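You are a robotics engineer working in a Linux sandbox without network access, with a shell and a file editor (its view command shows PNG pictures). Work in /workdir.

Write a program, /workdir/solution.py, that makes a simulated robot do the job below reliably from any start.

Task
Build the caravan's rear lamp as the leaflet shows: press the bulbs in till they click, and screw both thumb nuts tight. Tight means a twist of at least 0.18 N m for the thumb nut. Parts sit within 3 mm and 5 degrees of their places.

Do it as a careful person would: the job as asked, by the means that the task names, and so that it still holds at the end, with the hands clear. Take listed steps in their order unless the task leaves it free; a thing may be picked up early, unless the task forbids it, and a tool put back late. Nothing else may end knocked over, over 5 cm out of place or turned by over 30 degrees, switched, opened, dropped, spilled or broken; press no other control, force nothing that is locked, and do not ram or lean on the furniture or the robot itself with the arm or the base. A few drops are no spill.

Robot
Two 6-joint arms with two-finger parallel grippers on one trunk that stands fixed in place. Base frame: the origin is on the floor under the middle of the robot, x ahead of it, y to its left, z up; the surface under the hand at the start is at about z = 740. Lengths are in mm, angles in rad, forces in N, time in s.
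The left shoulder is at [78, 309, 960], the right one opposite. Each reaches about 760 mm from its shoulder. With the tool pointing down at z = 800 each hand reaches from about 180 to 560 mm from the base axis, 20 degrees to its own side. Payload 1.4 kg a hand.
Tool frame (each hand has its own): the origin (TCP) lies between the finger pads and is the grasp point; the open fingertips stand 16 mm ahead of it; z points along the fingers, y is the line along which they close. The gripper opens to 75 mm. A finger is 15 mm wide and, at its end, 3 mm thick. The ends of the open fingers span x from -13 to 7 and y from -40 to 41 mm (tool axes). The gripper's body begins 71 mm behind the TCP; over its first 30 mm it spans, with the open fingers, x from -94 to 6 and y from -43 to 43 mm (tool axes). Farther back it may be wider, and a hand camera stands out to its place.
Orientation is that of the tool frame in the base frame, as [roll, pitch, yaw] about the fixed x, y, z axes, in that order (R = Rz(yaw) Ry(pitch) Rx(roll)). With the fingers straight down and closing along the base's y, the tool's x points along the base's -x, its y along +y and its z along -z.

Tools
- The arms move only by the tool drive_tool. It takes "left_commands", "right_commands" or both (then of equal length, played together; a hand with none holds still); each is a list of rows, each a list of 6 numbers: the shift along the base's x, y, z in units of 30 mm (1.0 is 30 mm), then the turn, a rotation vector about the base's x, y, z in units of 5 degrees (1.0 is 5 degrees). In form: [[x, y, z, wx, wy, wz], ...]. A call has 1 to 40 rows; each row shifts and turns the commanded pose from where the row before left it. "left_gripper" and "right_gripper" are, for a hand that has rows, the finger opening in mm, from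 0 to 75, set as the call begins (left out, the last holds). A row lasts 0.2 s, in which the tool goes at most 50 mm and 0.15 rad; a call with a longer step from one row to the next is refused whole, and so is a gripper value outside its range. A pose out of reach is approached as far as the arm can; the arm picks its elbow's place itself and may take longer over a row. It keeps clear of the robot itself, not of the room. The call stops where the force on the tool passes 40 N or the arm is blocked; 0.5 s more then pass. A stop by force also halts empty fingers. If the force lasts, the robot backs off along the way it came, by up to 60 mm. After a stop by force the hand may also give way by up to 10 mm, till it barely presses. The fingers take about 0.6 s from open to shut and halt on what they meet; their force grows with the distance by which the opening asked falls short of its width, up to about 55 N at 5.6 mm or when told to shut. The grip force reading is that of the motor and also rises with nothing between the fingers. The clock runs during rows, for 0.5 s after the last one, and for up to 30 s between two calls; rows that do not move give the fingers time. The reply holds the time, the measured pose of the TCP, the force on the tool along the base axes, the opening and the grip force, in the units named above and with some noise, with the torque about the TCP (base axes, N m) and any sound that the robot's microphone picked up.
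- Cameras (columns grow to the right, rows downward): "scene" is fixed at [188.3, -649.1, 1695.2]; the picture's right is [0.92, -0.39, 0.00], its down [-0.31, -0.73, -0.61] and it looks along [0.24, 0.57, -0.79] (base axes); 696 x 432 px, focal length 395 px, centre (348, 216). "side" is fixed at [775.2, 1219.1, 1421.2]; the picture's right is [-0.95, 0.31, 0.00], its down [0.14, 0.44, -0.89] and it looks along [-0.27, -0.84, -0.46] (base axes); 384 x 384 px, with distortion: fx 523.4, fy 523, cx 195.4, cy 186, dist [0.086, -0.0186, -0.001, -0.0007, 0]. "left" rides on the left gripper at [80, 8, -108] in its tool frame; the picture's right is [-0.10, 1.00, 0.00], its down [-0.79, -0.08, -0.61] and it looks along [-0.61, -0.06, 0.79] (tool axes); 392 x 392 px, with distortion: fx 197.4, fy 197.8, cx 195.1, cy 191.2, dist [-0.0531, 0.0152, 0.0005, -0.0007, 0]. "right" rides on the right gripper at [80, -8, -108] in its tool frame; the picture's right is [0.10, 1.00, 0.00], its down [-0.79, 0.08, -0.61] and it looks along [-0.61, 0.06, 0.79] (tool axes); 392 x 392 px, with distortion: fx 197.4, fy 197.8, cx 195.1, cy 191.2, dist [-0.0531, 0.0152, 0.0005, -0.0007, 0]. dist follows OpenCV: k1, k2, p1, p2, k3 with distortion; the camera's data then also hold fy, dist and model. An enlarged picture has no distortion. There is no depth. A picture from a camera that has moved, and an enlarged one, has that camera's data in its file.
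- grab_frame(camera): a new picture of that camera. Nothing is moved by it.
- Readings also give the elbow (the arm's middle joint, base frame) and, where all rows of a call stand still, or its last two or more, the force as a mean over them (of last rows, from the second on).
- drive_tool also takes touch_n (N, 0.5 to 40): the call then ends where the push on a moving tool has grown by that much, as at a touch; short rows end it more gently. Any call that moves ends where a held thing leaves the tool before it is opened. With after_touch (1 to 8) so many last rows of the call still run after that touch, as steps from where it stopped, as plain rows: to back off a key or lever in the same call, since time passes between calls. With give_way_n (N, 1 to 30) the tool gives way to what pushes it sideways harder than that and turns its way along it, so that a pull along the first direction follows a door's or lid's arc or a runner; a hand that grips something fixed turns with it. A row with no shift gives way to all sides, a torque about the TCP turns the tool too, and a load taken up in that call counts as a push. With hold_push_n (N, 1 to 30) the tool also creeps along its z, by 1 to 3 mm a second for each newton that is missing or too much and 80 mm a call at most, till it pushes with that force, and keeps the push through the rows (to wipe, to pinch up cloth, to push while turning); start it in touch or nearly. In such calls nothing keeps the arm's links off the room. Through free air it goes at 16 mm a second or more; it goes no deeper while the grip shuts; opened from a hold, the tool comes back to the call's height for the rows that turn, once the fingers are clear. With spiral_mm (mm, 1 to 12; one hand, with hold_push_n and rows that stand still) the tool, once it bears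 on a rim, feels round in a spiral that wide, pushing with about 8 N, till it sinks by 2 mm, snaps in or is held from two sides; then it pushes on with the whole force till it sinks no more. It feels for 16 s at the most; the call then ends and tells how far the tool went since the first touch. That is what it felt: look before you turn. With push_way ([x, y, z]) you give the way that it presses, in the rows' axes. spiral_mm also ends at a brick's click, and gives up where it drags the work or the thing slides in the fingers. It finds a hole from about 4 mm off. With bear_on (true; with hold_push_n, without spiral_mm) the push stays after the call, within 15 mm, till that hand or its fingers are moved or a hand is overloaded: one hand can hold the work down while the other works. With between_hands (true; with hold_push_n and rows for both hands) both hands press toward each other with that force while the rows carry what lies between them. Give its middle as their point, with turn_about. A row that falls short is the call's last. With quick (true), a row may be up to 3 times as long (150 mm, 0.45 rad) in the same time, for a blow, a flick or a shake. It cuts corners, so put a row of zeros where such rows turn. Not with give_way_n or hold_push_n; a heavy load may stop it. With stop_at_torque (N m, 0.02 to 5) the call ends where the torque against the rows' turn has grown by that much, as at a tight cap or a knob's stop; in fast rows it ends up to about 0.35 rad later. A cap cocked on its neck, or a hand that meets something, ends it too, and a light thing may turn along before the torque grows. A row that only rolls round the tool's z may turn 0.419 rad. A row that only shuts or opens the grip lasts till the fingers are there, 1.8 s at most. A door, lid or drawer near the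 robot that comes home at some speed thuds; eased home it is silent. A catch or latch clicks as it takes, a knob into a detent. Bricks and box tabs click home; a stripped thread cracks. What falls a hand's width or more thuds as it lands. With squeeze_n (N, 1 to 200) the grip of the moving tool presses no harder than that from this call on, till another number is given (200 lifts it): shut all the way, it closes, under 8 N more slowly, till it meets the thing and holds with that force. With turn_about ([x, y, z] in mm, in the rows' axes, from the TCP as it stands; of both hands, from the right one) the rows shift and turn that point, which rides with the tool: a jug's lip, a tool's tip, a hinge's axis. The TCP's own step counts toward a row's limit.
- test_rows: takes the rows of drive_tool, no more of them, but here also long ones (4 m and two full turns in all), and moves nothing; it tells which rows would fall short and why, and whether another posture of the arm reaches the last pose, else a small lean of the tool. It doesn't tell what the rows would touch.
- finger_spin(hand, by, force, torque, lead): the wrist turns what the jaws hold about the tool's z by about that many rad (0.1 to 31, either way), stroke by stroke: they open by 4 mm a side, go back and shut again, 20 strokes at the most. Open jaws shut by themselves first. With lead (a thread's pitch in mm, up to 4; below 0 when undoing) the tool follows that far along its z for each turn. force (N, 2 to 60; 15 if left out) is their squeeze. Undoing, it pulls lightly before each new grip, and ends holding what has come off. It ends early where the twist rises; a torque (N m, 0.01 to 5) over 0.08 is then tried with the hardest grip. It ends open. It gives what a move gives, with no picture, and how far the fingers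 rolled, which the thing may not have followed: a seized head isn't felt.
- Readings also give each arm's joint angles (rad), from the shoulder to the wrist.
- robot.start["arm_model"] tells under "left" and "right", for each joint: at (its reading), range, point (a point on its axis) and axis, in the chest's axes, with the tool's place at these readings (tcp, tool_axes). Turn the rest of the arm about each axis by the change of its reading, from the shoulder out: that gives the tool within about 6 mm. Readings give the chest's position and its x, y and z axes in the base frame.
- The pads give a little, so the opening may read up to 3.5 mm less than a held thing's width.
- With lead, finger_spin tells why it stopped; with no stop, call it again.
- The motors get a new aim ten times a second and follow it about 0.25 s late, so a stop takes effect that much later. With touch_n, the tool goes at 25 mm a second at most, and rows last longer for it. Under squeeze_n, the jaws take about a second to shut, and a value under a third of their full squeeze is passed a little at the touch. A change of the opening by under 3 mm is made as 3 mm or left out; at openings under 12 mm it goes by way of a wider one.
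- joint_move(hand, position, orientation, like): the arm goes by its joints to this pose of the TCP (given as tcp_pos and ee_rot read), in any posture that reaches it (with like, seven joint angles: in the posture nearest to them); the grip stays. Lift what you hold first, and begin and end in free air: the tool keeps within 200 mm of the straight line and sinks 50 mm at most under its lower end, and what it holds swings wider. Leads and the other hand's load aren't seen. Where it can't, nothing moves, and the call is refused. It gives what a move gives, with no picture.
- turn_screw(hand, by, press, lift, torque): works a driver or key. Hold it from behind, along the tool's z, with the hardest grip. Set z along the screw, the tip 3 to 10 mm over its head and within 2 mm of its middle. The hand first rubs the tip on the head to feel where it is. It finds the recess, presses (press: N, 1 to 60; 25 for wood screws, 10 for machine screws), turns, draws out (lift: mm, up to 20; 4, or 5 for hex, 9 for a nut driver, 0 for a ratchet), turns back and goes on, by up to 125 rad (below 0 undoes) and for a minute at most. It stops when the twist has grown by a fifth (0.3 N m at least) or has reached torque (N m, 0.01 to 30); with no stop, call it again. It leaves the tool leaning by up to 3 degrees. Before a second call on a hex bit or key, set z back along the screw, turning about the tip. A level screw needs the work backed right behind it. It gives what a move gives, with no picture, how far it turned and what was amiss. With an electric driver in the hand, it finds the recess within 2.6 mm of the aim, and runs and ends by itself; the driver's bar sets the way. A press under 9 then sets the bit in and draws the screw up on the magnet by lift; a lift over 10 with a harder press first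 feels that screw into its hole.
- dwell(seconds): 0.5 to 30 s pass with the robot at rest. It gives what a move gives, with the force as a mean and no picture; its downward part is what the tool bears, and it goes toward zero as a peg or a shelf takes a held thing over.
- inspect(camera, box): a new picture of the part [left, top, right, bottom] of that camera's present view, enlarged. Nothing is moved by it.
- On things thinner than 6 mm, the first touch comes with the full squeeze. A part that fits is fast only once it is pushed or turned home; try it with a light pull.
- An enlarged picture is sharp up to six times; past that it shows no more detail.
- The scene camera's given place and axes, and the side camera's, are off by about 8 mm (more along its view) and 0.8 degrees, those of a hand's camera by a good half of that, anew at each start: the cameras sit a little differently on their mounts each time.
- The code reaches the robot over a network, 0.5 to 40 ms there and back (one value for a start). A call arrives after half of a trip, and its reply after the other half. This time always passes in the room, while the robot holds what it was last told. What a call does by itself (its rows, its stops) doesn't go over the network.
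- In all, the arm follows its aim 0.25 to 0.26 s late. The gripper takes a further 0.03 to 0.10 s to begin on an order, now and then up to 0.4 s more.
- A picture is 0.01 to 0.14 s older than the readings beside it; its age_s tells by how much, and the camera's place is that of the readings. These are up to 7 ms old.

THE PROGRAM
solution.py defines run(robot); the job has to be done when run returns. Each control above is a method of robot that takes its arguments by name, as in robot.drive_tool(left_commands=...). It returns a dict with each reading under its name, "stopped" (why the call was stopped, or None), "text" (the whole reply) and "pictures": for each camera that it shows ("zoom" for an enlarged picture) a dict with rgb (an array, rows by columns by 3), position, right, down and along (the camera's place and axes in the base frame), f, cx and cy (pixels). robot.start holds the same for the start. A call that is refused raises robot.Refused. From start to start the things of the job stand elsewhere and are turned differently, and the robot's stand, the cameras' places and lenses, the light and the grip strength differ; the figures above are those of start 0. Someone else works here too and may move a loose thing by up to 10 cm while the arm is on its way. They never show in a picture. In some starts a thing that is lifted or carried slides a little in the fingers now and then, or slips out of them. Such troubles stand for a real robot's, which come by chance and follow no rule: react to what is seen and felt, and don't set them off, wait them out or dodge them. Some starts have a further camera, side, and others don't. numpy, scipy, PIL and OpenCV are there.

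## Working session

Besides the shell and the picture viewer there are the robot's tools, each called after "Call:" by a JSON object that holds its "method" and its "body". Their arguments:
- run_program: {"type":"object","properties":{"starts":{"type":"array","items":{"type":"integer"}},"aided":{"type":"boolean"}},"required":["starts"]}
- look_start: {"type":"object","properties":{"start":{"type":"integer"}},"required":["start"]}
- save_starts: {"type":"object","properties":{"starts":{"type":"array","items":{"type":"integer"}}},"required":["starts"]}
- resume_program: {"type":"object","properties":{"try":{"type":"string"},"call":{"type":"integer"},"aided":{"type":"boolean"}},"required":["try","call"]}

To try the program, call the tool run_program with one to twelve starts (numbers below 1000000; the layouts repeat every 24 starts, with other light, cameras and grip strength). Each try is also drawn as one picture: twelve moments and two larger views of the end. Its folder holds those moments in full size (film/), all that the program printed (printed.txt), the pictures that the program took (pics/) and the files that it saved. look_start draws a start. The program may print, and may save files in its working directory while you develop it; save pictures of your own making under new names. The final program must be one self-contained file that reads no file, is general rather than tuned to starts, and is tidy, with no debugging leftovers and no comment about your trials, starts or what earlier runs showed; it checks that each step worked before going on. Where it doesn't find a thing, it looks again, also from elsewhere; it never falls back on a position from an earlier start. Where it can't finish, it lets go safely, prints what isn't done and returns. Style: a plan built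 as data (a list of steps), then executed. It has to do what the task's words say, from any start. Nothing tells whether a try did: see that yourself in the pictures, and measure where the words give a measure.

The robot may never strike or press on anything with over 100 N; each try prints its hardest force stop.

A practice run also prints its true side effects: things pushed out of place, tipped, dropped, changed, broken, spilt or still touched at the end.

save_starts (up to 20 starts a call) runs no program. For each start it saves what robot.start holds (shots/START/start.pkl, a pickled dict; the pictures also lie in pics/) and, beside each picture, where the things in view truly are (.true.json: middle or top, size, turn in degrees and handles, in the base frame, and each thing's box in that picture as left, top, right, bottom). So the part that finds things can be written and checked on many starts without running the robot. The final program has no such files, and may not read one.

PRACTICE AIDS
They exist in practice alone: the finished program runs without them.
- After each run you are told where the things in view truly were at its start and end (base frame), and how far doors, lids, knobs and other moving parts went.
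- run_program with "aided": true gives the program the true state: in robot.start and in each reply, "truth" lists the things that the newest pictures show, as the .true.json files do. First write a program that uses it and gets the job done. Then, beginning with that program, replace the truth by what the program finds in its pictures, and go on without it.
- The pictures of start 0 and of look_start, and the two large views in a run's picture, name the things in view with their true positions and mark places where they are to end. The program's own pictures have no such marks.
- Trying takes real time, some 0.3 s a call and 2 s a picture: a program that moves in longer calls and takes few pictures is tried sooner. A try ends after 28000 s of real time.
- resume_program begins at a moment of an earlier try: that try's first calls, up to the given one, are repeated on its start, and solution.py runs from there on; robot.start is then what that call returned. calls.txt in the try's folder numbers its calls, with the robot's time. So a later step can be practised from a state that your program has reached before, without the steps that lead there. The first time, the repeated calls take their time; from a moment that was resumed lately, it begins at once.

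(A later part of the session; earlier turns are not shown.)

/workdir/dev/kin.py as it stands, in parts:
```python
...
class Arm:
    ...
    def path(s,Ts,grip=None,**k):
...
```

```bash
cd /workdir && cat src/i_bench.py src/j_hands.py solution.py dev/harness.py
```

```text
# ---------------------------------------------------------------- the bench: what is where, and getting about

PARK = (-35, 8)
SURVEY = ((40, 24), (45, 4), (5, 24), (5, 4), (-30, 24), PARK)      # swing toward the middle and lean (degrees)


def posture(hand, swing, lean):
    return np.array([SIDE[hand] * swing * DEG, 0.25, 1.45, np.pi - lean * DEG - 1.7, 0, 0])


class Bench:
    def __init__(self, robot):
        self.robot, self.calibration = robot, Calibration(robot)
        self.arms = list(self.calibration.arms.values())
        self.lamp = Thing(BASE, self.calibration.lamp(), fitted=True)
        self.things = [self.lamp, STAND, UNSEEN]
        self.out = None                      # the arm that is away from its parking place

    def others(self, *but):
        held = [arm.load for arm in self.arms]
        return [thing for thing in self.things if thing not in held and thing not in but]

    # -- moving

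    def room(self, arm, poses):
        """How far hand and load stay from everything at these poses of the tool."""
        points = hand_points(arm.hand, arm.value("opening"))
        if arm.load:
            points = np.vstack([points, moved(arm.hold, outside(arm.load.kind))])
        return np.minimum(clearance(poses, points, self.others()), headroom(poses, points))

    def travel(self, arm, T, opening=None):
        """Go to T through free air, the other arm parked."""
        if self.out not in (None, arm):
            self.park(self.out)
        self.out = arm
        start = arm.tool()
        enough = min(30, *self.room(arm, np.array([start, T]))) - 3
        routes = []
        for rise, fall in ((0, 0), (50, 0), (0, 50), (50, 50), (110, 50), (50, 110), (110, 110), (180, 180)):
            stops = [arm.joints(arm.above(P, up) if up else P) for P, up in ((start, 0), (start, rise), (T, fall), (T, 0))]
            room = self.room(arm, arm.tool(np.vstack([np.linspace(a, b, 24) for a, b in zip(stops, stops[1:])])))
            routes.append((room.min(), stops))
            if room.min() >= enough and room[26:46].min() >= enough + 2:
                break
        room, stops = routes[-1] if routes[-1][0] >= enough else max(routes, key=lambda route: route[0])
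        note("travel", len(routes), room, enough)
        stopped = arm.sweep([np.clip(q, LOW, HIGH) for q in stops[1:]], grip=opening)
        if stopped:
            raise Trouble(f"the {arm.hand} arm was stopped on its way: {stopped}")

    def park(self, arm):
        self.out = arm
        self.travel(arm, arm.tool(posture(arm.hand, *PARK)), None if arm.load else 75)
        self.out = None

    def viewpoints(self, arm, targets, ahead, count):
        """Free poses, as unlike as can be, that have one of the targets this far ahead of the fingers."""
        n, draw = 3000, RANDOM.uniform
        P = targets[RANDOM.integers(len(targets), size=n)]
        way = P - waist(arm.hand)
        R = (leaning(np.arctan2(way[:, 1], way[:, 0]), draw(-15, 45, n) * DEG)
             @ turn(0, draw(-40, 40, n) * DEG) @ turn(2, draw(-100, 100, n) * DEG))
        offset = np.c_[draw(-0.1, 0.5, n), draw(-0.2, 0.2, n), np.ones(n)] * draw(*ahead, (n, 1))
        T = pose(P - (R @ offset[..., None])[..., 0], R)
        T = T[arm.slack(T) > 0.1]
        T = T[self.room(arm, T) >= 40]
        Q, chosen = arm.joints(T) * [1, 1, 1, 1, 1, 0.5], [0]
        while len(chosen) < min(count, len(T)):
            chosen.append(np.min([norm(Q - Q[k], axis=1) for k in chosen], 0).argmax())
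        return T[chosen[:len(T)]]

    # -- looking

    def shoot(self, arm):
        arm.rest()
        w, h = arm.frame.size
        return Shot(arm, [arm.picture([left, 0, left + 0.55 * w, 0.55 * h]) for left in (0, 0.45 * w)])

    def screens(self, arm, *but):
        """All that may stand before the arm's camera."""
        eye = inv(arm.camera())
        bodies = arm.screens() + [b for thing in self.others(*but) for b in placed(thing.kind.shape, eye @ thing.T)]
        if arm.load and arm.load not in but:
            bodies += placed(arm.load.kind.shape, inv(arm.lens()) @ arm.hold)
        return bodies

    def sight_lamp(self, arm, spans=((-185, 0), (0, 185)), guess=None):
        """Measure the lamp from where the arm is and learn from it. Returns its pose as seen, or None."""
        arm.rest()
        T, H, scatter = self.calibration.linear(arm, self.calibration.state)
        doubt = 4 * (H @ self.calibration.cover @ H.T + scatter)
        if guess is not None:
            T, doubt = inv(arm.camera()) @ guess, spread(2, 2, 10, 15)
        screens = self.screens(arm, self.lamp)
        if np.trace(doubt[3:, 3:]) > 60:
            T = seek([arm.picture()], LAMP, T, doubt, screens, 0.8, 30).T
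        views = [arm.close_up(moved(T, [[x, y, DECK] for x in (-50, 50) for y in span]), 5) for span in spans]
        found = fit(views, LAMP, T, doubt + spread(0.3, 0.3, 1, 1), screens, 8)
        note("lamp", arm.hand, found.share, found.count, (arm.camera() @ found.T)[:3, 3] - self.lamp.T[:3, 3], show=(views, LAMP, found.T, screens))
        if found.share < 0.62 or found.count < 80:
            return None
        self.calibration.learn(arm, found.T, found.info)
        shift = self.calibration.lamp() @ inv(self.lamp.T)
        for thing in self.things:
            if thing.fitted:
                thing.T = shift @ thing.T
        return arm.camera() @ found.T

    def calibrate(self):
        """Find the lamp, and from many sights of it the errors of both arms."""
        for arm in self.arms:
            arm.sweep([posture(arm.hand, *PARK)], grip=75)
        for arm in self.arms:
            sights = 0
            for swing, lean in SURVEY[:4] + ((25, 30), (55, 20)):
                arm.sweep([posture(arm.hand, swing, lean)])
                if sights:
                    sights += self.sight_lamp(arm) is not None
                    if sights == 3:
                        break
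                    continue
                for _, guess in itertools.islice(likely_places([self.shoot(arm)], BASE, [], np.arange(-20, 21, 2) * DEG), 2):
                    if arm is self.arms[0]:
                        self.calibration.state[:3] = *guess[:2, 3], yaw_of(guess)
                    sights = int(self.sight_lamp(arm, guess=guess) is not None)
                    if sights:
                        break
            if not sights:
                raise Trouble(f"the {arm.hand} camera does not find the lamp's base")
            self.out = arm
            for T in self.viewpoints(arm, moved(self.lamp.T, [[0, y, DECK] for y in SOCKETS]), (110, 220), 9):
                self.travel(arm, T)
                self.sight_lamp(arm)
            self.park(arm)

    def survey(self, arms=None, complete=True):
        shots = []
        for arm in arms or self.arms:
            for swing, lean in SURVEY:
                self.travel(arm, arm.tool(posture(arm.hand, swing, lean)), 75)
                shots.append(self.shoot(arm))
        self.things = [thing for thing in self.things if thing.fitted or thing is STAND]
        find_things(shots, self.things)
        note("survey", [k.name for k in LOOSE if sum(t.kind is k for t in self.things) < k.number])

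    def look_at(self, arm, thing):
        """Measure a thing on the table from close by. Returns whether it is there."""
        kind = thing.kind
        arm.rest()
        view = arm.close_up(moved(inv(arm.camera()) @ thing.T, outside(kind)), 18)
        screens, doubt = self.screens(arm, thing), carried(spread(0.2, 8, 5, 0.4), kind.rest)
        found = seek([view], kind.shape, inv(arm.camera()) @ thing.T, doubt, screens, 0.7, 8)
        T = arm.camera() @ found.T @ inv(kind.rest)
        note("look", kind.name, found.share, found.count, (arm.camera() @ found.T)[:3, 3] - thing.T[:3, 3], show=([view], kind.shape, found.T, screens))
        if found.share < 0.4 or found.count < 12:
            return False
        thing.T = on_table(*T[:2, 3], yaw_of(T)) @ kind.rest
        return True

    def look_at_load(self, arm):
        """Measure how the load sits in the fingers. Returns whether it was made out."""
        kind, guess = arm.load.kind, inv(arm.lens()) @ arm.hold
        view = arm.close_up(moved(guess, outside(kind)), 12)
        screens = self.screens(arm, *self.things)
        doubt = carried(np.diag(np.square([0.7 * DEG, 2 * DEG, 0.7 * DEG, 1, 0.5, 1])), arm.hold)
        found = seek([view], kind.shape, guess, doubt, screens, 0.7, 5)
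        change = log(arm.lens() @ found.T @ inv(arm.hold))
        note("load", kind.name, found.share, found.count, change[:3] / DEG, change[3:], show=([view], kind.shape, found.T, screens))
        if found.share < 0.4:
            return False
        arm.hold = arm.lens() @ found.T
        return True


# ---------------------------------------------------------------- taking and setting down


def pick(bench, thing, move):
    arm, grip = move.arm, move.grip
    hover = arm.above(thing.T @ move.take, 60)
    bench.travel(arm, hover, grip.opening)
    arm.settle(hover, tries=1)
    if not bench.look_at(arm, thing):
        raise Trouble(f"the {thing.kind.name} is not where it was")
    T = thing.T @ move.take
    arm.line(arm.above(T, 30))
    arm.line(raised(T, 3))
    arm.settle(T, 1.2, 3)
    before = arm.tool()
    arm.grip(0, squeeze_n=grip.squeeze)
    note("gripped", arm.value("opening"), arm.value("grip_force"), log(inv(before) @ arm.tool())[3:])
    if not grip.width - 4.5 < arm.value("opening") < grip.width + 3:
        raise Trouble(f"the fingers closed to {arm.value('opening')} mm on the {thing.kind.name}")
    error = log(inv(T) @ arm.tool())
    arm.load, arm.hold = thing, inv(move.take @ exp(error * [0, 1, 0, 1, 0, 1]))
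    arm.line(raised(T, 20))
    arm.line(arm.above(T, 60))
    bench.look_at_load(arm)


def let_go(bench, arm, opening):
    arm.grip(opening)
    thing, arm.load = arm.load, None
    thing.T = arm.tool() @ arm.hold
    T = arm.tool()
    arm.line(arm.above(T, 25), step=8)
    arm.line(arm.above(T, 65))
    return thing


def set_down(bench, move):
    arm = move.arm
    T = move.place @ inv(move.put) @ inv(move.put) @ inv(arm.hold) if False else None


def tool_for(arm, place, put):
    """The tool pose that brings the load, as it really sits, to the place; spun like the planned pose put."""
    planned = place @ put @ arm.hold
    spin = yaw_of(inv(place) @ planned)
    if arm.load.kind.period not in (0, 360):
        spin = np.round(spin / np.pi) * np.pi
    return place @ pose(R=turn(2, spin)) @ inv(arm.hold)


def present(bench, arm, seat, put, height, within=0.7):
    """Hold the load this high over its seat on the lamp. Returns the tool's pose at the seat."""
    bench.travel(arm, arm.above(tool_for(arm, bench.lamp.T @ seat, put), height + 25))
    bench.look_at_load(arm)
    foot, T = arm.hold[:3, 3], tool_for(arm, bench.lamp.T @ seat, put)
    arm.settle(arm.above(T, height + 25), tries=1)
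    arm.line(raised(T, height + 3))
    arm.settle(raised(T, height), 2, 2, foot)
    y = seat[1, 3]
    lamp = bench.sight_lamp(arm, ((y - 70, y + 70), (-185, 185)))
    T = tool_for(arm, (bench.lamp.T if lamp is None else lamp) @ seat, put)
    if norm((moved(arm.tool(), foot) - moved(T, foot))[:2]) > within:
        arm.settle(raised(T, height), within, 5, foot)
    return T


def feel_in(arm, T, force, spiral=4):
    """Press the load down, feeling round for its seat. Returns how far it stays from T."""
    arm.press(force, spiral_mm=spiral)
    miss = moved(arm.tool(), arm.hold[:3, 3]) - moved(T, arm.hold[:3, 3])
    note("felt", miss, arm.reply["text"].split("\n")[0], [l for l in arm.reply["text"].split("\n") if "_" not in l.split(":")[0]][-4:])
    return miss


import sys; sys.path.insert(0,'/workdir/dev')
import harness as H
from built import *
def run(robot):
    note=H.note
    spy=H.begin(robot); bench=Bench(spy); bench.calibrate(); H.save(bench,'cal')
    bench.survey(); H.save(bench,'survey')
    for y in SOCKETS:
        seat=pose([0,y,PAD_TOP]); thing=max([t for t in bench.things if t.kind is REFLECTOR and not t.fitted],key=lambda t:t.T[1,3])
        m=next_move(bench.arms,thing,bench.lamp.T@seat,bench.things,25); note('move',m.merit,m.arm.hand,np.degrees(np.arcsin(m.take[2,0])))
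        pick(bench,thing,m); T=present(bench,m.arm,seat,m.put,17); feel_in(m.arm,T,8)
        let_go(bench,m.arm,60); thing.T=bench.lamp.T@seat; thing.fitted=True; H.save(bench,y)
import sys,os,pickle,time,numpy as np,cv2
sys.path.insert(0,'/workdir/dev'); cv2.setNumThreads(1)
import built as B
from PIL import Image
np.set_printoptions(precision=1,suppress=True,linewidth=200)
class Spy:
    def __init__(s,robot): s.r=robot; s.start=robot.start; s.Refused=robot.Refused; s.n=0; s.t=0; s.f=open('calls.log','w')
    def __getattr__(s,name):
        fn=getattr(s.r,name)
        def call(**k):
            r=fn(**k); s.n+=1; s.t=r.get('time_s',s.t)
            if name!='inspect':
                s.f.write(f"#{s.n} {name} { {a:(len(b) if 'commands' in a else b) for a,b in k.items()} }\n"+'\n'.join(l for l in r['text'].split('\n') if not l.startswith(('left_','right_','chest','time_s')))+'\n'); s.f.flush()
                if r.get('stopped'): note('STOPPED',r['stopped'])
            return r
        return call
SPY=None; LOG=open('log.txt','w')
def note(*a,show=None):
    fmt=lambda x: f'{x:.2f}' if isinstance(x,(float,np.floating)) else str(x)
    LOG.write(f'#{SPY.n} {SPY.t:.0f}s '+' '.join(map(fmt,a))+'\n'); LOG.flush()
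    if show:
        views,shape,T,screens=show; v=views[0]; k=330/v.rgb.shape[1]; im=cv2.resize(v.rgb,None,fx=k,fy=k,interpolation=cv2.INTER_CUBIC)
        for s,X,n in v.edges(shape,T,list(screens),3/k):
            for p in v.pixels(X): im[int(p[1]*k),int(p[0]*k)]=(0,255,0)
        os.makedirs('o',exist_ok=True); Image.fromarray(im).save(f'o/{SPY.n:04d}_{a[0]}.png')
B.note=note
def named():
    d={k:v for k,v in vars(B).items() if isinstance(v,B.Kind)}; d['STAND']=B.STAND; d['STAND.kind']=B.STAND.kind; d['spy']=SPY; d['UNSEEN']=B.UNSEEN; return d
def save(bench,tag):
    ids={id(v):k for k,v in named().items()}
    class P(pickle.Pickler):
        def persistent_id(s,o): return ids.get(id(o))
    for a in bench.arms: a.frame.cues={}; a.reply={k:v for k,v in a.reply.items() if k!='pictures'}
    P(open(f'state_{SPY.n}.pkl','wb')).dump((bench,tag)); note('CHECKPOINT',tag)
def load(run,n):
    d=named()
    class U(pickle.Unpickler):
        def persistent_load(s,k): return d[k]
    bench,tag=U(open(f'/workdir/runs/{run}/state_{n}.pkl','rb')).load(); SPY.n=n; c=bench.calibration
    for h,a in c.arms.items(): a.errors=c.state[c.slices[h]]
    return bench,tag
def begin(robot):
    global SPY; SPY=Spy(robot); return SPY
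```

```bash
cd /workdir && cat src/b_vision.py src/g_finding.py; cat dev/load.py dev/build.py
```

```text
# ---------------------------------------------------------------- shapes in pictures


class Solid:
    """A convex body, or a flat patch. Its cue names the measure that is higher inside its outline."""

    def __init__(self, points, cue=None, rounding=0.0, weight=1.0, glossy=False):
        self.points, self.cue, self.glossy = np.array(points, float), cue, glossy
        self.rounding, self.weight, self.faces = rounding, weight, None
        if np.linalg.matrix_rank(self.points - self.points[0], 1e-6) == 3:
            self.faces = np.unique(ConvexHull(self.points).equations.round(5), axis=0) - [0, 0, 0, rounding]

    def showing(self, T):
        """The corners that show the body's colour: glossy faces seen at a slant mirror the table instead."""
        if not self.glossy:
            return self.points
        eye = inv(T)[:3, 3]
        facing = self.faces[self.faces @ np.r_[eye, 1] > 0.3 * norm(eye - self.points.mean(0))]
        return self.points[(self.points @ facing[:, :3].T + facing[:, 3] + self.rounding > -0.01).any(1)]

    def hides(self, T, X):
        """Which of the points X lie behind this body, posed by T; all in a camera's frame."""
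        normals = self.faces[:, :3] @ T[:3, :3].T
        closing = X @ normals.T
        with np.errstate(all="ignore"):
            t = (normals @ T[:3, 3] - self.faces[:, 3]) / closing
        enters, leaves = np.where(closing < 0, t, 0).max(1), np.where(closing > 0, t, 9).min(1)
        return (enters < leaves) & (enters < 1 - 1.5 / norm(X, axis=1))


def block(dx, dy, z, at=(0, 0), rounding=0.0, **more):
    z = (z[0] + rounding, z[-1] - rounding)
    return Solid([[at[0] + i * (dx / 2 - rounding), at[1] + j * (dy / 2 - rounding), h]
                  for i in (-1, 1) for j in (-1, 1) for h in z], rounding=rounding, **more)


def rings(profile, at=(0, 0), **more):
    """A turned body from its (diameter, height) pairs."""
    a = np.arange(40) * np.pi / 20
    return Solid([[at[0] + d / 2 * np.cos(t), at[1] + d / 2 * np.sin(t), z] for d, z in profile for t in a], **more)


def drum(d, z, at=(0, 0), **more):
    return rings([(d, h) for h in z], at, **more)


def placed(shape, T):
    return [(solid, T) for solid in shape]


class View:
    """One undistorted picture."""

    def __init__(self, picture, finest=np.inf):
        rgb = np.asarray(picture["rgb"])
        width = round(rgb.shape[1] * min(1, finest / picture["f"]))
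        scale = width / rgb.shape[1]
        self.rgb = cv2.resize(rgb, (width, round(rgb.shape[0] * scale)), interpolation=cv2.INTER_AREA)
        self.f, self.centre = picture["f"] * scale, np.array([picture["cx"], picture["cy"]]) * scale
        self.size = np.array(self.rgb.shape[1::-1])
        self.cues = {}

    def pixels(self, X):
        return X[..., :2] / X[..., 2:] * self.f + self.centre

    def cue(self, name):
        if name not in self.cues:
            r, g, b = cv2.split(cv2.GaussianBlur(self.rgb.astype(np.float32), (0, 0), 0.7))
            self.cues[name] = CUES[name](r, g, b)
        return self.cues[name]

    def corners(self, solid, T):
        """The body's corners in the camera's frame, cut off just before the lens."""
        C = moved(T, solid.showing(T))
        near = C[:, 2] < 15
        if not near.any():
            return C
        a, b = C[near][:, None], C[~near][None]
        return np.vstack([C[~near], (a + (b - a) * (15 - a[..., 2:]) / (b - a)[..., 2:]).reshape(-1, 3)])

    def outline(self, solid, T, step):
        """Points on the body's outline (camera frame) and their outward normals in the picture."""
        C = self.corners(solid, T)
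        if len(C) == 0:
            return np.zeros((0, 3)), np.zeros((0, 2))
        P = self.pixels(C)
        a = cv2.convexHull(P.astype(np.float32), returnPoints=False)[:, 0]
        b = np.roll(a, -1)
        length = norm(P[b] - P[a], axis=1)
        run = np.r_[0, np.cumsum(length)]
        t = np.arange(step / 2, run[-1], step)
        k = np.searchsorted(run, t) - 1
        u, a, b = (t - run[k]) / length[k], a[k], b[k]
        u = u * C[a, 2] / ((1 - u) * C[b, 2] + u * C[a, 2])
        X = C[a] + (C[b] - C[a]) * u[:, None]
        n = (P[b] - P[a])[:, ::-1] * [1, -1] / length[k, None]
        N = np.c_[n, -(n * X[:, :2]).sum(1) / X[:, 2]]
        X = X + solid.rounding * N / norm(N, axis=1)[:, None]
        p = self.pixels(X)
        inside = ((p > 3) & (p < self.size - 3)).all(1)
        return X[inside], n[inside]

    def edges(self, shape, T, screens, step=5):
        """The unhidden outline of each of the shape's bodies that has a cue."""
        bodies = [(b, B) for b, B in placed(shape, T) + screens if b.faces is not None]
        bounds = [self.bounds(b, B) for b, B in bodies]
        for solid in shape:
            if solid.cue:
                X, n = self.outline(solid, T, step)
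                p, shown = self.pixels(X), np.ones(len(X), bool)
                for (body, B), (low, high) in zip(bodies, bounds):
                    near = shown & ((p > low) & (p < high)).all(1)
                    if body is not solid and near.any():
                        shown[near] = ~body.hides(B, X[near])
                if shown.any():
                    yield solid, X[shown], n[shown]

    def bounds(self, solid, T):
        C = self.corners(solid, T)
        if len(C) == 0:
            return np.inf, -np.inf
        p, pad = self.pixels(C), 2 * solid.rounding * self.f / C[:, 2].min()
        return p.min(0) - pad, p.max(0) + pad

    def mask(self, bodies, grow=0):
        mask = np.zeros(self.rgb.shape[:2], np.uint8)
        for solid, T in bodies:
            C = self.corners(solid, T)
            if len(C):
                hull = cv2.convexHull((self.pixels(C) * 4 - 2).astype(np.int32))
                cv2.fillConvexPoly(mask, hull, 1, shift=2)
                rim = int(2 * (grow + solid.rounding * self.f / C[:, 2].mean()))
                if rim:
                    cv2.polylines(mask, [hull], True, 1, rim, shift=2)
        return mask > 0

    def feel(self, cue, p, n, reach):
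        """How far along n from the pixels p the cue drops most sharply, and by how much."""
        s = np.arange(-reach - 1, reach + 1.01, 0.5)
        side = np.array([-1.5, 0, 1.5])[:, None, None] * n[:, ::-1] * [-1, 1]
        q = ((p + side)[:, :, None] + n[:, None] * s[:, None] - 0.5).astype(np.float32).reshape(-1, len(s), 2)
        profile = cv2.remap(self.cue(cue), q, None, cv2.INTER_LINEAR, borderMode=cv2.BORDER_REPLICATE)
        profile = profile.reshape(3, len(p), len(s), -1).mean(0)
        drop = profile[:, :-2] - profile[:, 2:]
        drop = drop[..., 0] if drop.shape[2] == 1 else norm(drop, axis=2)
        peak = (drop[:, 1:-1] >= drop[:, :-2]) & (drop[:, 1:-1] > drop[:, 2:])
        merit = peak * np.sqrt(np.maximum(drop[:, 1:-1], 0)) * np.exp(-0.5 * (s[2:-2] / reach) ** 2)
        i, j = np.arange(len(p)), merit.argmax(1) + 1
        a, b, c = drop[i, j - 1], drop[i, j], drop[i, j + 1]
        return s[j + 1] + 0.25 * (a - c) / np.minimum(a - 2 * b + c, -1e-6), b * (merit.max(1) > 0)


CUES = {
    "dark": lambda r, g, b: -(r + g + b) / 3,
    "light": lambda r, g, b: (r + g + b) / 3,
    "slate": lambda r, g, b: b - r - g / 2,
    "brass": lambda r, g, b: r - b,
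    "grey": lambda r, g, b: 130 * np.log((b + 8) / (r + 8)),
    "warm": lambda r, g, b: 80 * np.log((r + 8) / (b + 8)),
    "red": lambda r, g, b: 80 * np.log((r + 8) / (g + 8)),
    "any": lambda r, g, b: cv2.merge([(r + g + b) / 4, r - g, g - b]),
}


@dataclass
class Fit:
    T: np.ndarray        # the thing in the camera's frame
    info: np.ndarray     # what the edges tell about its six-vector
    share: float         # share of the outline that lies on an edge
    count: int           # outline points looked at


def spread(tilt, yaw, level, height):
    """Covariance of a pose from its uncertainties in degrees and mm."""
    return np.diag(np.square([tilt * DEG, tilt * DEG, yaw * DEG, level, level, height]))


def carried(doubt, T):
    """The same covariance for a frame that lies at T in the old one."""
    A = slopes(lambda x: log(inv(T) @ exp(x) @ T), np.zeros(6))
    return A @ doubt @ A.T


def fit(views, shape, guess, doubt, screens=(), reach=8, start=None):
    """Shift a shape, posed in the camera's frame, till its outline lies on the pictures' edges.

    Beside the pose it solves for how far all edges seem swollen, so that blur does not pass for nearness."""
    T, prior = guess if start is None else start, np.diag([0.0] * 6 + [10.0])
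    prior[:6, :6] = inv(doubt)
    finest = max(view.f for view in views)
    for span in [s for s in (24, 24, 16, 16, 12, 12, 8, 8, 5, 5, 3, 3, 2, 2) if s <= reach]:
        rows = [np.zeros((0, 10))]
        for view in views:
            width = max(2, round(span * view.f / finest))
            for solid, X, n in view.edges(shape, T, list(screens), 5 if span <= 3 else 8):
                miss, contrast = view.feel(solid.cue, view.pixels(X), n, width)
                N = view.f * np.c_[n, -(n * X[:, :2]).sum(1) / X[:, 2]] / X[:, 2:] @ T[:3, :3]
                rows.append(np.c_[np.cross(moved(inv(T), X), N), N, view.f / X[:, 2] * (span <= 3), miss,
                                  np.clip((contrast - 1) / 3, 0, 1), np.full(len(X), solid.weight)])
        rows = np.vstack(rows)
        J, miss, sharp, weight = rows[:, :7], rows[:, 7], rows[:, 8], rows[:, 9]
        x, drift = np.zeros(7), np.r_[log(inv(guess) @ T), 0]
        for scale in (1.0, 0.7, 0.5, 0.35, 0.35):
            w = sharp * weight / (1 + ((miss - J @ x) / (span * scale)) ** 2) ** 2
            info = (J.T * w) @ J
            x = np.linalg.solve(info + prior, (J.T * w) @ miss - prior @ drift)
        T = T @ exp(x[:6])
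    share = (weight * sharp * (abs(miss - J @ x) < 1.1)).sum() / max(weight.sum(), 1e-9)
    return Fit(T, info[:6, :6] - np.outer(info[:6, 6], info[6, :6]) / (info[6, 6] + prior[6, 6]), share, len(miss))


def seek(views, shape, guess, doubt, screens, good, tries=20):
    """The same from scattered first guesses, till one of them is good."""
    best = None
    for attempt in range(tries):
        start = guess @ exp(RANDOM.multivariate_normal(np.zeros(6), doubt) * (attempt > 0))
        found = fit(views, shape, guess, doubt, screens, 12, start)
        if best is None or found.share * np.sqrt(found.count) > best.share * np.sqrt(best.count):
            best = found
        if best.share > good:
            break
    return best


# ---------------------------------------------------------------- finding things on the table

CELL = 2.5
XS, YS = np.arange(190, 880, CELL), np.arange(-680, 680, CELL)


class Shot:
    """Pictures taken from one place, with the colours in them told against the table's wood."""

    def __init__(self, arm, views):
        self.views, self.camera, self.gripper = views, arm.camera(), arm.screens()
        self.plans = {}
        table = placed([block(640, 1300, (-1, 0), (540, 0))], inv(self.camera) @ on_table(0, 0))
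        wood = np.vstack([v.rgb[v.mask(table) & ~v.mask(self.gripper, 8)] for v in views] + [[(150, 130, 105)]])
        wood = wood[wood[:, 2] < 0.9 * wood[:, 0]] + 8.0
        self.wood = np.exp(np.median(np.log(wood), 0))

    def screens(self, things):
        return self.gripper + [b for thing in things for b in placed(thing.kind.shape, inv(self.camera) @ thing.T)]

    def tint(self, view, name):
        """From -1 to 1: how clearly each pixel has this colour."""
        r, g, b = cv2.split(np.log((cv2.GaussianBlur(view.rgb.astype(np.float32), (0, 0), 1) + 8) / self.wood))
        dark, red, blue = (-0.55 - np.maximum(r, g)) / 0.15, r - g, b - g
        tests = {"dark": [dark, (blue - red) / 0.04], "pale": [-dark, (blue - red - 0.06) / 0.04],
                 "red": [(red - 0.25) / 0.1, (blue + 0.15) / 0.08], "orange": [(red - 0.2) / 0.1, -(blue + 0.15) / 0.08],
                 "brass": [(-0.25 - blue) / 0.1, (0.32 - red) / 0.08]}
        return np.clip(np.min(tests[name], 0), -1, 1).astype(np.float32)

    def votes(self, kind, things):
        """The kind's colour on a plan of the table, and how much each cell of it counts."""
        X = moved(inv(self.camera), np.stack([*np.meshgrid(XS, YS, indexing="ij"),
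                                              np.full((len(XS), len(YS)), TABLE + kind.level)], -1).reshape(-1, 3))
        X = X.reshape(len(XS), len(YS), 3)
        total, weight, screens = 0, 0, self.screens(things)
        for view in self.views:
            p = np.where(X[..., 2:] > 10, view.pixels(X) - 0.5, -9).astype(np.float32)
            shown = cv2.remap((~view.mask(screens, 3) & ~view.mask(self.gripper, 8)).astype(np.float32), p, None, cv2.INTER_NEAREST)
            shown *= np.minimum(1, (400 / norm(X, axis=2)) ** 3)
            total, weight = total + shown * cv2.remap(self.tint(view, kind.tint), p, None, cv2.INTER_LINEAR), weight + shown
        return total, weight


def footprint(kind, yaw):
    """Weights on the plan: up where the thing covers the table, down on a band round it."""
    T = pose(R=turn(2, yaw)) @ kind.rest
    half = int(max(norm(moved(T, solid.points)[:, :2], axis=1).max() for solid in kind.shape) / CELL) + 8
    inside, behind = np.zeros((2, 2 * half + 1, 2 * half + 1), np.uint8)
    for solid in kind.shape:
        hull = cv2.convexHull((8 * (moved(T, solid.points)[:, 1::-1] / CELL + half)).astype(np.int32))
        cv2.fillConvexPoly(inside if solid.cue else behind, hull, 1, shift=3)
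    band = (cv2.distanceTransform(1 - inside, cv2.DIST_L2, 3) < 6) & (inside + behind == 0)
    return (inside / inside.sum() - band / band.sum()).astype(np.float32) / 2


def likely_places(shots, kind, things, yaws=None):
    """Where the plan looks most like this kind, best first: score and pose on the table."""
    total, weight = np.sum([shot.votes(kind, things) for shot in shots], 0)
    plan = np.where(weight > 0.05, total / np.maximum(weight, 0.05), -0.3).astype(np.float32)
    if yaws is None:
        yaws = np.arange(0, max(kind.period, 1), 3 if kind is FRAME else 15) * DEG
    scores = np.array([cv2.filter2D(plan, -1, footprint(kind, yaw), borderType=cv2.BORDER_REPLICATE) for yaw in yaws])
    best = scores.max(0)
    while best.max() > 0.2:
        i, j = np.unravel_index(best.argmax(), best.shape)
        yield best[i, j], on_table(XS[i], YS[j], yaws[scores[:, i, j].argmax()])
        best[max(i - 8, 0):i + 9, max(j - 8, 0):j + 9] = 0


def settle_on(shot, kind, places, things, level=8, yaw=10):
    """The best fit of a thing lying on the table, from these first guesses."""
    screens, doubt = shot.screens(things), carried(spread(0.3, yaw, level, 0.7), kind.rest)
    fits = [fit(shot.views, kind.shape, inv(shot.camera) @ T @ kind.rest, doubt, screens, 12) for T in places]
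    best = max(fits, key=lambda f: f.share)
    T = shot.camera @ best.T @ inv(kind.rest)
    return on_table(*T[:2, 3], yaw_of(T)), best


def in_sight(shot, kind, T, things):
    """The share of the thing that the shot should show, and how clearly that part has its colour."""
    body, screens = placed([s for s in kind.shape if s.cue], inv(shot.camera) @ T), shot.screens(things)
    shown, colour, whole = 0, 0, 1
    for view in shot.views:
        mask = view.mask(body) & ~view.mask(screens, 2)
        if mask.sum() > shown:
            shown, colour = mask.sum(), shot.tint(view, kind.tint)[mask].mean()
            points = np.vstack([view.corners(solid, B) for solid, B in body])
            whole = max(view.mask(body).sum(), shown)
            p = view.pixels(points)
            whole /= max(((p > 0) & (p < view.size)).all(1).mean(), 0.05)
    return shown / whole, colour, shown


def lens_turn(shot, kind, T, things):
    """The lens's place turned so that its flanges lie where they are seen, and how clearly."""
    screens, merits = shot.screens(things), []
    for quarter in (0, 1):
        C, hits = inv(shot.camera) @ T @ pose(R=turn(2, quarter * np.pi / 2)), 0
        for view in shot.views:
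            flanges = view.mask(placed(kind.shape[1:], C)) & ~view.mask(screens + placed(LENS_BODY, C), 1)
            hits += shot.tint(view, kind.tint)[flanges].sum() * (C[2, 3] / view.f) ** 2
        merits.append(hits)
    return T @ pose(R=turn(2, np.argmax(merits) * np.pi / 2)), abs(merits[0] - merits[1])


def confirm(shots, kind, T, things):
    """The thing of this kind near the place T, if the clearest shots bear it out."""
    sights = [in_sight(shot, kind, T @ kind.rest, things) for shot in shots]
    order = np.argsort([-share ** 4 * np.sqrt(pixels) for share, _, pixels in sights])
    turns = range(0, 90, 15) if kind.period == 90 else [0]
    best, most = None, 0.0
    for shot in [shots[i] for i in order[:3] if sights[i][0] > 0.3]:
        place, found = settle_on(shot, kind, [T @ pose(R=turn(2, a * DEG)) for a in turns], things)
        colour = in_sight(shot, kind, place @ kind.rest, things)[1]
        if colour > 0.5 and found.share > 0.4 and colour * found.share > most and found.count > 10:
            best, most = place, colour * found.share
        if most > 0.6:
            break
    if best is None:
        return None
    if kind.period == 90:
        best = max((lens_turn(shot, kind, best, things) for shot in shots), key=lambda answer: answer[1])[0]
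    return Thing(kind, best @ kind.rest)


def find_things(shots, things):
    """Add to the list whatever of the kit is missing from it and shows in these shots."""
    for kind in LOOSE:
        yaws = np.arange(-12, 13, 2) * DEG if kind is LEAFLET else None
        for _ in range(kind.number - sum(thing.kind is kind for thing in things)):
            places = itertools.islice(likely_places(shots, kind, things, yaws), 6)
            found = (confirm(shots, kind, T, things) for score, T in places if score > 0.35)
            thing = next((thing for thing in found if thing and stands_free(thing, things)), None)
            if thing is None:
                break
            things.append(thing)


def stands_free(thing, things):
    cores = np.array([middle for middle, _, _ in thing.kind.lumps[:1]])
    return thing.kind is LEAFLET or clearance(thing.T[None], cores, [t for t in things if t.kind is not FRAME])[0] > 6


import glob,pickle,json,sys,time
for _f in sorted(glob.glob('/workdir/src/[a-y]_*.py')): exec(compile(open(_f).read(),_f,'exec'))
from PIL import Image
np.set_printoptions(precision=2,suppress=True,linewidth=170)
def overlay(v,items,screens=(),sc=2,col=(0,255,0)):
    im=cv2.resize(v.rgb,None,fx=sc,fy=sc,interpolation=cv2.INTER_CUBIC)
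    for shape,T in items:
        for s,X,n in v.edges(shape,T,list(screens),3):
            for p in v.pixels(X): im[int(p[1]*sc),int(p[0]*sc)]=col
    return im
def sheet(ims,cols,path='/tmp/a.png'):
    h=max(i.shape[0] for i in ims);w=max(i.shape[1] for i in ims);M=np.zeros((h*((len(ims)+cols-1)//cols),w*cols,3),np.uint8)
    for k,i in enumerate(ims): M[k//cols*h:k//cols*h+i.shape[0],k%cols*w:k%cols*w+i.shape[1]]=i if i.ndim==3 else i[...,None]
    Image.fromarray(M).save(path)
def truth(s): return json.load(open(f'/workdir/shots/{s%24}/pics/000_scene.true.json'))['things']
class Stub:
    def __init__(s,n): s.start=pickle.load(open(f'/workdir/shots/{n}/start.pkl','rb'))
def recal(run,s,show=False):
    D=pickle.load(open(f'/workdir/runs/{run}/log.pkl','rb')); cal=Calibration(Stub(s)); cal.state[:3]=D['state'][:3]
    for l in D['log']:
        if l['what']=='lamp':
            arm=cal.arms[l['h']]; arm.reply=l['r']; arm.play=l['play']
            d=log(inv(arm.tool())@cal.lamp()@inv(l['F'])@inv(arm.lens()))
            if show: print(f'{norm(d[:3])/DEG:.2f}/{norm(d[3:]):.1f}',end=' ')
            cal.learn(arm,l['F'],l['info'])
    return D,cal
def note(*a): pass
import glob
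open('/workdir/dev/built.py','w').write(''.join(open(f).read() for f in sorted(glob.glob('/workdir/src/[a-z]_*.py'))))
```

```bash
cd /workdir && sed -n '/#168/,/#196/p' runs/009_start0/log.txt | cut -c1-420; ls runs; grep -n -A22 '^#190' runs/009_start0/calls.log | cut -c1-400
```

```text
002_start0
003_start0
004_start0
005_start0
006_start0
007_start0
007_start1
007_start10
007_start11
007_start2
007_start3
007_start4
007_start5
007_start6
007_start7
007_start8
007_start9
008_start0
008_start1
009_start0
203:#190 drive_tool {'left_commands': 5, 'hold_push_n': 8, 'push_way': [-0.00898898944903632, -0.004711960870419337, -0.9999484964204111], 'spiral_mm': 4}
204-left joints allow a turn about the tool's z of: [1.047, -3.142]
205-the left tool went since the first touch: [-0.3, -0.2, -0.5]
206-#191 drive_tool {'left_commands': 2, 'left_gripper': 60.0}
207-left joints allow a turn about the tool's z of: [1.047, -3.142]
208-#192 drive_tool {'left_commands': 4}
209-left joints allow a turn about the tool's z of: [1.047, -3.142]
210-#193 drive_tool {'left_commands': 3}
211-left joints allow a turn about the tool's z of: [1.047, -3.142]
212-#194 drive_tool {'left_commands': 23, 'left_gripper': 64.0}
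213-left joints allow a turn about the tool's z of: [2.094, -2.094]
214-#195 drive_tool {'left_commands': 9}
215-left joints allow a turn about the tool's z of: [2.094, -2.094]
216-#196 drive_tool {'left_commands': 1}
217-left joints allow a turn about the tool's z of: [2.094, -2.094]
218-#198 drive_tool {'left_commands': 1}
219-left joints allow a turn about the tool's z of: [2.094, -2.094]
220-#199 drive_tool {'left_commands': 2}
221-left joints allow a turn about the tool's z of: [2.094, -2.094]
222-#200 drive_tool {'left_commands': 9}
223-left joints allow a turn about the tool's z of: [2.094, -2.094]
224-#201 drive_tool {'left_commands': 9}
225-left joints allow a turn about the tool's z of: [2.094, -2.094]
```

```bash
cd /workdir && awk -F'[# ]' '$2>=168 && $2<=250' runs/009_start0/log.txt | cut -c1-330; sed -n 186,196p runs/009_start0/calls.txt | cut -c1-260
```

```text
#169 242s settle 0 [-1.4 -1.8 -3.6]
#171 242s look reflector 0.87 86 [1.6 1.4 0. ]
#174 247s settle 0 [ 1.  -0.6  4.3]
#175 249s settle 1 [ 1.7 -0.3  1.8]
#176 252s settle 2 [-1.9  0.4 -1.8]
#177 254s gripped 45.10 20.50 [0.2 0.9 0.5]
#180 256s load reflector 0.87 69 [-0.2 -1.2  0. ] [ 0.1 -0.   0.1]
#180 256s travel 3 28.30 25.30
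#182 260s load reflector 0.48 69 [-0.   1.3  0. ] [0.3 0.1 0.2]
#183 262s settle 0 [-1.1  0.6 -1.9]
#185 266s settle 0 [ 1.  -0.6  1.3]
#188 266s lamp left 0.92 591 [ 0.2  0.4 -0.7]
#189 269s settle 0 [ 0.   0.1 -0. ]
#190 288s felt [ 1.3  0.3 -2.8] time_s: 288.0 ["left joints allow a turn about the tool's z of: [1.047, -3.142]", 'the left tool went since the first touch: [-0.3, -0.2, -0.5]', 'chest position: [-0.2, -0.2, 960.0]', 'chest axes: [[1.0, 0.0, 0.0002], [0.0, 1.0, 0.0001], [-0.0002, -0.0001, 1.0]]']
#193 292s CHECKPOINT 93.00
#193 292s move 1.86 left -28.00
#193 292s travel 2 7.00 4.00
#195 299s settle 0 [ -3.5   1.1 -28.6]
#197 300s look reflector 0.87 70 [-0.1  0.6 -0. ]
#200 304s settle 0 [-0.5  1.1 -1.2]
#201 307s settle 1 [-0.9 -0.3 -2.8]
#202 309s settle 2 [-0.7 -0.8 -1.6]
#203 311s gripped 45.10 26.70 [ 1.6 -0.1  0.5]
#206 314s load reflector 0.92 58 [-0.2 -0.3  0.2] [ 0.3 -0.2 -0. ]
#206 314s travel 3 25.83 22.83
#208 318s load reflector 0.80 59 [ 0.  -0.5 -0.1] [-0.2  0.2 -0. ]
#209 321s settle 0 [2.3 1.2 2.7]
#211 324s settle 0 [ 0.1 -1.3  1.2]
#214 325s lamp left 0.95 465 [-0.5 -1.1 -0.5]
#215 344s felt [-0.  -1.6 -0.8] time_s: 344.5 ["left joints allow a turn about the tool's z of: [1.047, -3.142]", 'the left tool went since the first touch: [0.0, -0.1, 0.1]', 'chest position: [-0.2, 0.0, 960.0]', 'chest axes: [[1.0, 0.0, 0.0002], [0.0, 1.0, -0.0001], [-0.0002, 0.0001, 1.0]]']
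#216 345s STOPPED stopped in row 1 (left hand): the force on the tool passed its limit at 40 N (the readings are from after the stop); the commanded pose is now the measured one
#218 348s CHECKPOINT 31.00
#218 348s move 2.09 right -12.00
#218 348s travel 1 25.28 22.28
#219 354s travel 1 40.00 27
#221 360s settle 0 [-2.8 -1.5 -2.6]
#223 360s look reflector 0.83 82 [ 0.3 -1.5 -0. ]
#226 365s settle 0 [2.1 0.6 1.4]
#227 367s settle 1 [ 0.4  0.3 -0. ]
#228 369s gripped 44.90 20.90 [ 0.1  0.2 -0. ]
#231 371s load reflector 0.83 64 [ 0.4 -0.3 -0.1] [ 0.3 -0.2  0.4]
#231 371s travel 2 25.61 22.61
#233 376s load reflector 0.47 63 [-0.2  0.8  0.1] [ 0.  -0.1  0.2]
#234 378s settle 0 [-1.4 -2.6 -4.5]
#236 382s settle 0 [1.8 0.9 2.9]
#237 384s settle 1 [-0.1  0.5 -1. ]
#240 385s lamp right 0.93 557 [ 0.2  0.3 -0.1]
#241 404s felt [ 0.  -0.3 -1.3] time_s: 404.2 ['the right tool went since the first touch: [0.1, -0.2, -0.1]', 'chest position: [-0.2, -0.1, 960.0]', 'chest axes: [[1.0, 0.0, 0.0002], [0.0, 1.0, 0.0], [-0.0002, 0.0, 1.0]]', 'stops so far: 1, the hardest at 40 N']
#244 408s CHECKPOINT -31.00
#244 408s move 2.17 right -4.00
#244 408s travel 1 1.01 -1.99
#246 418s settle 0 [ -7.    2.2 -34.1]
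#248 419s look reflector 0.82 83 [ 2.   2.8 -0. ]
186 266.4 s drive_tool
187 266.4 s inspect
188 266.4 s inspect
189 269.1 s drive_tool
190 288.0 s drive_tool
191 289.1 s drive_tool
192 290.5 s drive_tool
193 291.6 s drive_tool
194 297.0 s drive_tool
195 299.4 s drive_tool
196 300.1 s drive_tool
```

```bash
cd /workdir && cat > solution.py <<'EOF'
import sys; sys.path.insert(0,'/workdir/dev')
import numpy as np
np.set_printoptions(precision=1,suppress=True,linewidth=200)
def run(robot):
    f=open('log.txt','w'); p0=np.array(robot.start['left_tcp_pos']); 
    def show(tag,r):
        f.write(f"{tag} t={r['time_s']} d={np.array(r['left_tcp_pos'])-p0} F={r['left_force']} mean={r.get('left_mean force')} {r['stopped']}\n"); f.flush(); return r
    def go(dz,n,tag=None,**k):
        return show(tag or f'dz {dz} {k}',robot.drive_tool(left_commands=[[0,0,dz/30/n,0,0,0]]*n,**k))
    r=go(0,3); f.write(r['text']+'\n')
    for i in range(10): go(-4,2)
    go(40,4); go(0,2)
    r=go(-45,9,touch_n=6); f.write(r['text'].split('\n')[0]+'\n'); go(0,3); go(17,3); go(0,2)
    go(-45,9,touch_n=12); go(0,3); go(17,3); go(-15,3)
    go(0,10,hold_push_n=8); go(0,3)
    for i in range(8): go(5,2)
    go(-15,3); go(0,10,hold_push_n=20); r=go(0,3)
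    try: r=show('joint_move',robot.joint_move(hand='left',position=r['left_tcp_pos'],orientation=r['left_ee_rot']))
    except robot.Refused as e: f.write(str(e)+'\n')
    for i in range(6): go(5,2)
EOF
```

```text
(no output)
```

Call:
{"method": "resume_program", "body": {"try": "009_start0", "call": 189}}

```text
start 0: the program ran to its end; ended at 315 s after 41 calls; force stops 0; side effects: lmp reflector2 is still touched; picture: runs/010_start0/film.png
truly, at the start (base frame, mm): lamp reflector middle [647.0, 442.0, 751.0], turned -9.0 degrees; orange lens middle [373.0, -143.0, 769.0], turned -35.0 degrees; lamp reflector middle [538.0, 494.0, 751.0], turned -49.0 degrees; red lens middle [347.0, 253.0, 769.0], turned 174.0 degrees; lamp reflector middle [433.0, -240.0, 751.0], turned 173.0 degrees; white lens middle [459.0, 268.0, 769.0], turned 157.0 degrees; lamp reflector middle [569.0, -275.0, 751.0], turned -87.0 degrees; red lens middle [660.0, -311.0, 769.0], turned -58.0 degrees; lens frame middle [669.0, -37.0, 746.0], turned -94.0 degrees; light bulb middle [655.0, -399.0, 751.0], turned -30.0 degrees; light bulb middle [547.0, -526.0, 751.0], turned -63.0 degrees; light bulb middle [492.0, -278.0, 751.0], turned -134.0 degrees; light bulb middle [379.0, -306.0, 751.0], turned -179.0 degrees; thumb nut middle [581.0, 305.0, 748.0], turned -55.0 degrees; thumb nut middle [687.0, 302.0, 748.0], turned 67.0 degrees; bulb holder middle [540.0, -405.0, 748.0], turned -90.0 degrees
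truly, at the end (base frame, mm): lamp reflector middle [647.0, 442.0, 751.0], turned -9.0 degrees; orange lens middle [373.0, -143.0, 769.0], turned -35.0 degrees; lamp reflector middle [499.0, 92.0, 806.0], turned -59.0 degrees; red lens middle [347.0, 253.0, 769.0], turned 174.0 degrees; lamp reflector middle [433.0, -240.0, 751.0], turned 173.0 degrees; white lens middle [459.0, 268.0, 769.0], turned 157.0 degrees; lamp reflector middle [569.0, -275.0, 751.0], turned -87.0 degrees; red lens middle [660.0, -311.0, 769.0], turned -58.0 degrees; lens frame middle [669.0, -37.0, 746.0], turned -94.0 degrees; light bulb middle [655.0, -399.0, 751.0], turned -30.0 degrees; light bulb middle [547.0, -526.0, 751.0], turned -63.0 degrees; light bulb middle [492.0, -278.0, 751.0], turned -134.0 degrees; light bulb middle [379.0, -306.0, 751.0], turned -179.0 degrees; thumb nut middle [581.0, 305.0, 748.0], turned -55.0 degrees; thumb nut middle [687.0, 302.0, 748.0], turned 67.0 degrees; bulb holder middle [540.0, -405.0, 748.0], turned -90.0 degrees
```

```bash
cd /workdir && cut -c1-200 runs/010_start0/log.txt | grep -v '^right_'
```

```text
dz 0 {} t=270.2 d=[-0.1  0.1 -0.1] F=[1.0, -1.0, 0.2] mean=[1.42, -0.6, -0.06] None
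time_s: 270.2
left_tcp_pos: [491.7, 98.7, 801.0]
left_ee_rot: [-3.135, 0.007, 1.657]
left_force: [1.0, -1.0, 0.2]
left_mean force: [1.42, -0.6, -0.06]
left_ft_torque: [0.04, 0.0, 0.0]
left_opening: 45.1
left_grip_force: 21.6
left_joint angles: [0.51, 1.073, 0.0, 0.915, 1.157, 1.56, -0.976]
left_elbow: [280.0, 177.0, 1086.0]
left joints allow a turn about the tool's z of: [1.047, -3.142]
chest position: [0.0, -0.1, 960.0]
chest axes: [[1.0, 0.0, 0.0], [0.0, 1.0, 0.0], [0.0, 0.0, 1.0]]
dz -4 {} t=271.1 d=[ 0.3 -0.4 -1.4] F=[-0.9, 0.4, 2.1] mean=None None
dz -4 {} t=272.1 d=[ 2.2 -1.4 -1.9] F=[0.2, -0.4, 1.0] mean=None None
dz -4 {} t=273.0 d=[ 3.  -1.7 -3.9] F=[-0.3, 0.4, 0.1] mean=None None
dz -4 {} t=273.9 d=[ 3.1 -1.7 -4.3] F=[4.9, -3.4, 4.8] mean=None None
dz -4 {} t=274.9 d=[ 3.2 -1.8 -4.5] F=[4.2, -3.3, 5.6] mean=None None
dz -4 {} t=275.8 d=[ 3.2 -1.7 -4.7] F=[4.6, -2.9, 7.8] mean=None None
dz -4 {} t=276.8 d=[ 3.4 -1.3 -4.9] F=[4.7, -4.1, 9.5] mean=None None
dz -4 {} t=277.7 d=[ 3.2 -1.7 -5.2] F=[3.3, -2.3, 10.0] mean=None None
dz -4 {} t=278.6 d=[ 3.4 -1.3 -5.4] F=[4.0, -2.5, 10.8] mean=None None
dz -4 {} t=279.6 d=[ 3.6 -1.4 -5.9] F=[3.1, -2.5, 12.2] mean=None None
dz 40 {} t=280.9 d=[-2.2  1.9 -2.8] F=[-1.2, 0.3, -0.4] mean=None None
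dz 0 {} t=281.8 d=[-2.1  2.  -2.9] F=[-2.3, 0.5, -0.7] mean=[-2.72, 1.17, -0.72] None
dz -45 {'touch_n': 6} t=283.5 d=[ 2.7 -0.7 -4.2] F=[0.6, -0.1, 0.5] mean=None stopped in row 6 (left hand): the force on the tool changed by as much as was asked; the commanded pose now lies on the ro
time_s: 283.5
dz 0 {} t=284.6 d=[ 2.8 -0.7 -4.2] F=[1.0, -0.6, 0.1] mean=[-0.26, 0.09, 0.14] None
dz 17 {} t=285.8 d=[-1.3  1.9  1.5] F=[-1.3, 0.2, -1.6] mean=None None
dz 0 {} t=286.7 d=[-1.1  1.9  1.6] F=[-0.5, 0.2, -2.6] mean=[-0.75, 0.05, -0.95] None
dz -45 {'touch_n': 12} t=289.1 d=[ 0.6  0.7 -3.9] F=[-2.8, 1.8, -0.2] mean=None stopped in row 9 (left hand): the force on the tool changed by as much as was asked; the commanded pose now lies on the 
dz 0 {} t=290.2 d=[ 0.7  0.6 -3.8] F=[-2.7, 2.0, 0.5] mean=[-3.16, 1.88, 0.08] None
dz 17 {} t=291.4 d=[-0.5  1.4  2.5] F=[-0.8, 0.4, -1.2] mean=None None
dz -15 {} t=292.5 d=[ 3.4 -0.8 -0.5] F=[0.8, -0.1, 0.5] mean=None None
dz 0 {'hold_push_n': 8} t=295.1 d=[ 4.7 -1.9 -5.2] F=[2.6, -3.0, 7.6] mean=[1.39, -0.98, 5.11] None
dz 0 {} t=296.2 d=[ 4.8 -1.9 -5.2] F=[3.3, -1.3, 7.3] mean=[2.47, -1.52, 6.81] None
dz 5 {} t=297.1 d=[ 4.7 -2.1 -4.8] F=[3.0, -2.0, 5.3] mean=None None
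dz 5 {} t=298.1 d=[ 4.6 -2.3 -4.5] F=[-1.1, -0.6, 5.0] mean=None None
dz 5 {} t=299.0 d=[ 4.6 -2.2 -4.3] F=[-0.8, 0.6, 1.0] mean=None None
dz 5 {} t=299.9 d=[ 3.6 -0.6 -4. ] F=[-6.0, 3.0, 0.5] mean=None None
dz 5 {} t=300.9 d=[ 2.4 -0.4 -2.3] F=[-2.9, 2.1, -0.7] mean=None None
dz 5 {} t=301.8 d=[ 0.5  0.6 -1. ] F=[-1.2, 0.3, -1.1] mean=None None
dz 5 {} t=302.8 d=[0.2 0.5 3.6] F=[-1.2, 1.1, -1.6] mean=None None
dz 5 {} t=303.7 d=[0.  1.5 6.4] F=[-4.3, 3.3, -1.0] mean=None None
dz -15 {} t=304.8 d=[ 5.2 -2.3  5.3] F=[0.7, 0.5, 1.5] mean=None None
dz 0 {'hold_push_n': 20} t=307.4 d=[ 7.2 -2.7 -6.4] F=[0.5, -1.5, 15.0] mean=[0.44, -0.56, 8.69] None
dz 0 {} t=308.5 d=[ 7.2 -2.7 -6.4] F=[0.6, -1.5, 13.5] mean=[0.27, -1.15, 14.61] None
joint_move t=309.3 d=[ 7.  -2.5 -4.1] F=[-0.3, -0.3, 0.6] mean=None None
dz 5 {} t=310.2 d=[ 6.1 -2.1 -3.6] F=[-2.1, 1.2, -0.2] mean=None None
dz 5 {} t=311.2 d=[ 5.2 -1.4 -1.4] F=[-2.0, 1.4, -1.1] mean=None None
dz 5 {} t=312.1 d=[ 4.7 -1.4  1.1] F=[-0.6, -0.2, -1.7] mean=None None
dz 5 {} t=313.0 d=[ 4.1 -0.5  4.3] F=[-2.0, 1.2, -2.5] mean=None None
dz 5 {} t=314.0 d=[ 4.4 -1.8  8.5] F=[4.3, -2.5, -2.2] mean=None None
dz 5 {} t=314.9 d=[ 4.  -0.7 12. ] F=[-1.0, -0.1, -1.4] mean=None None
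```

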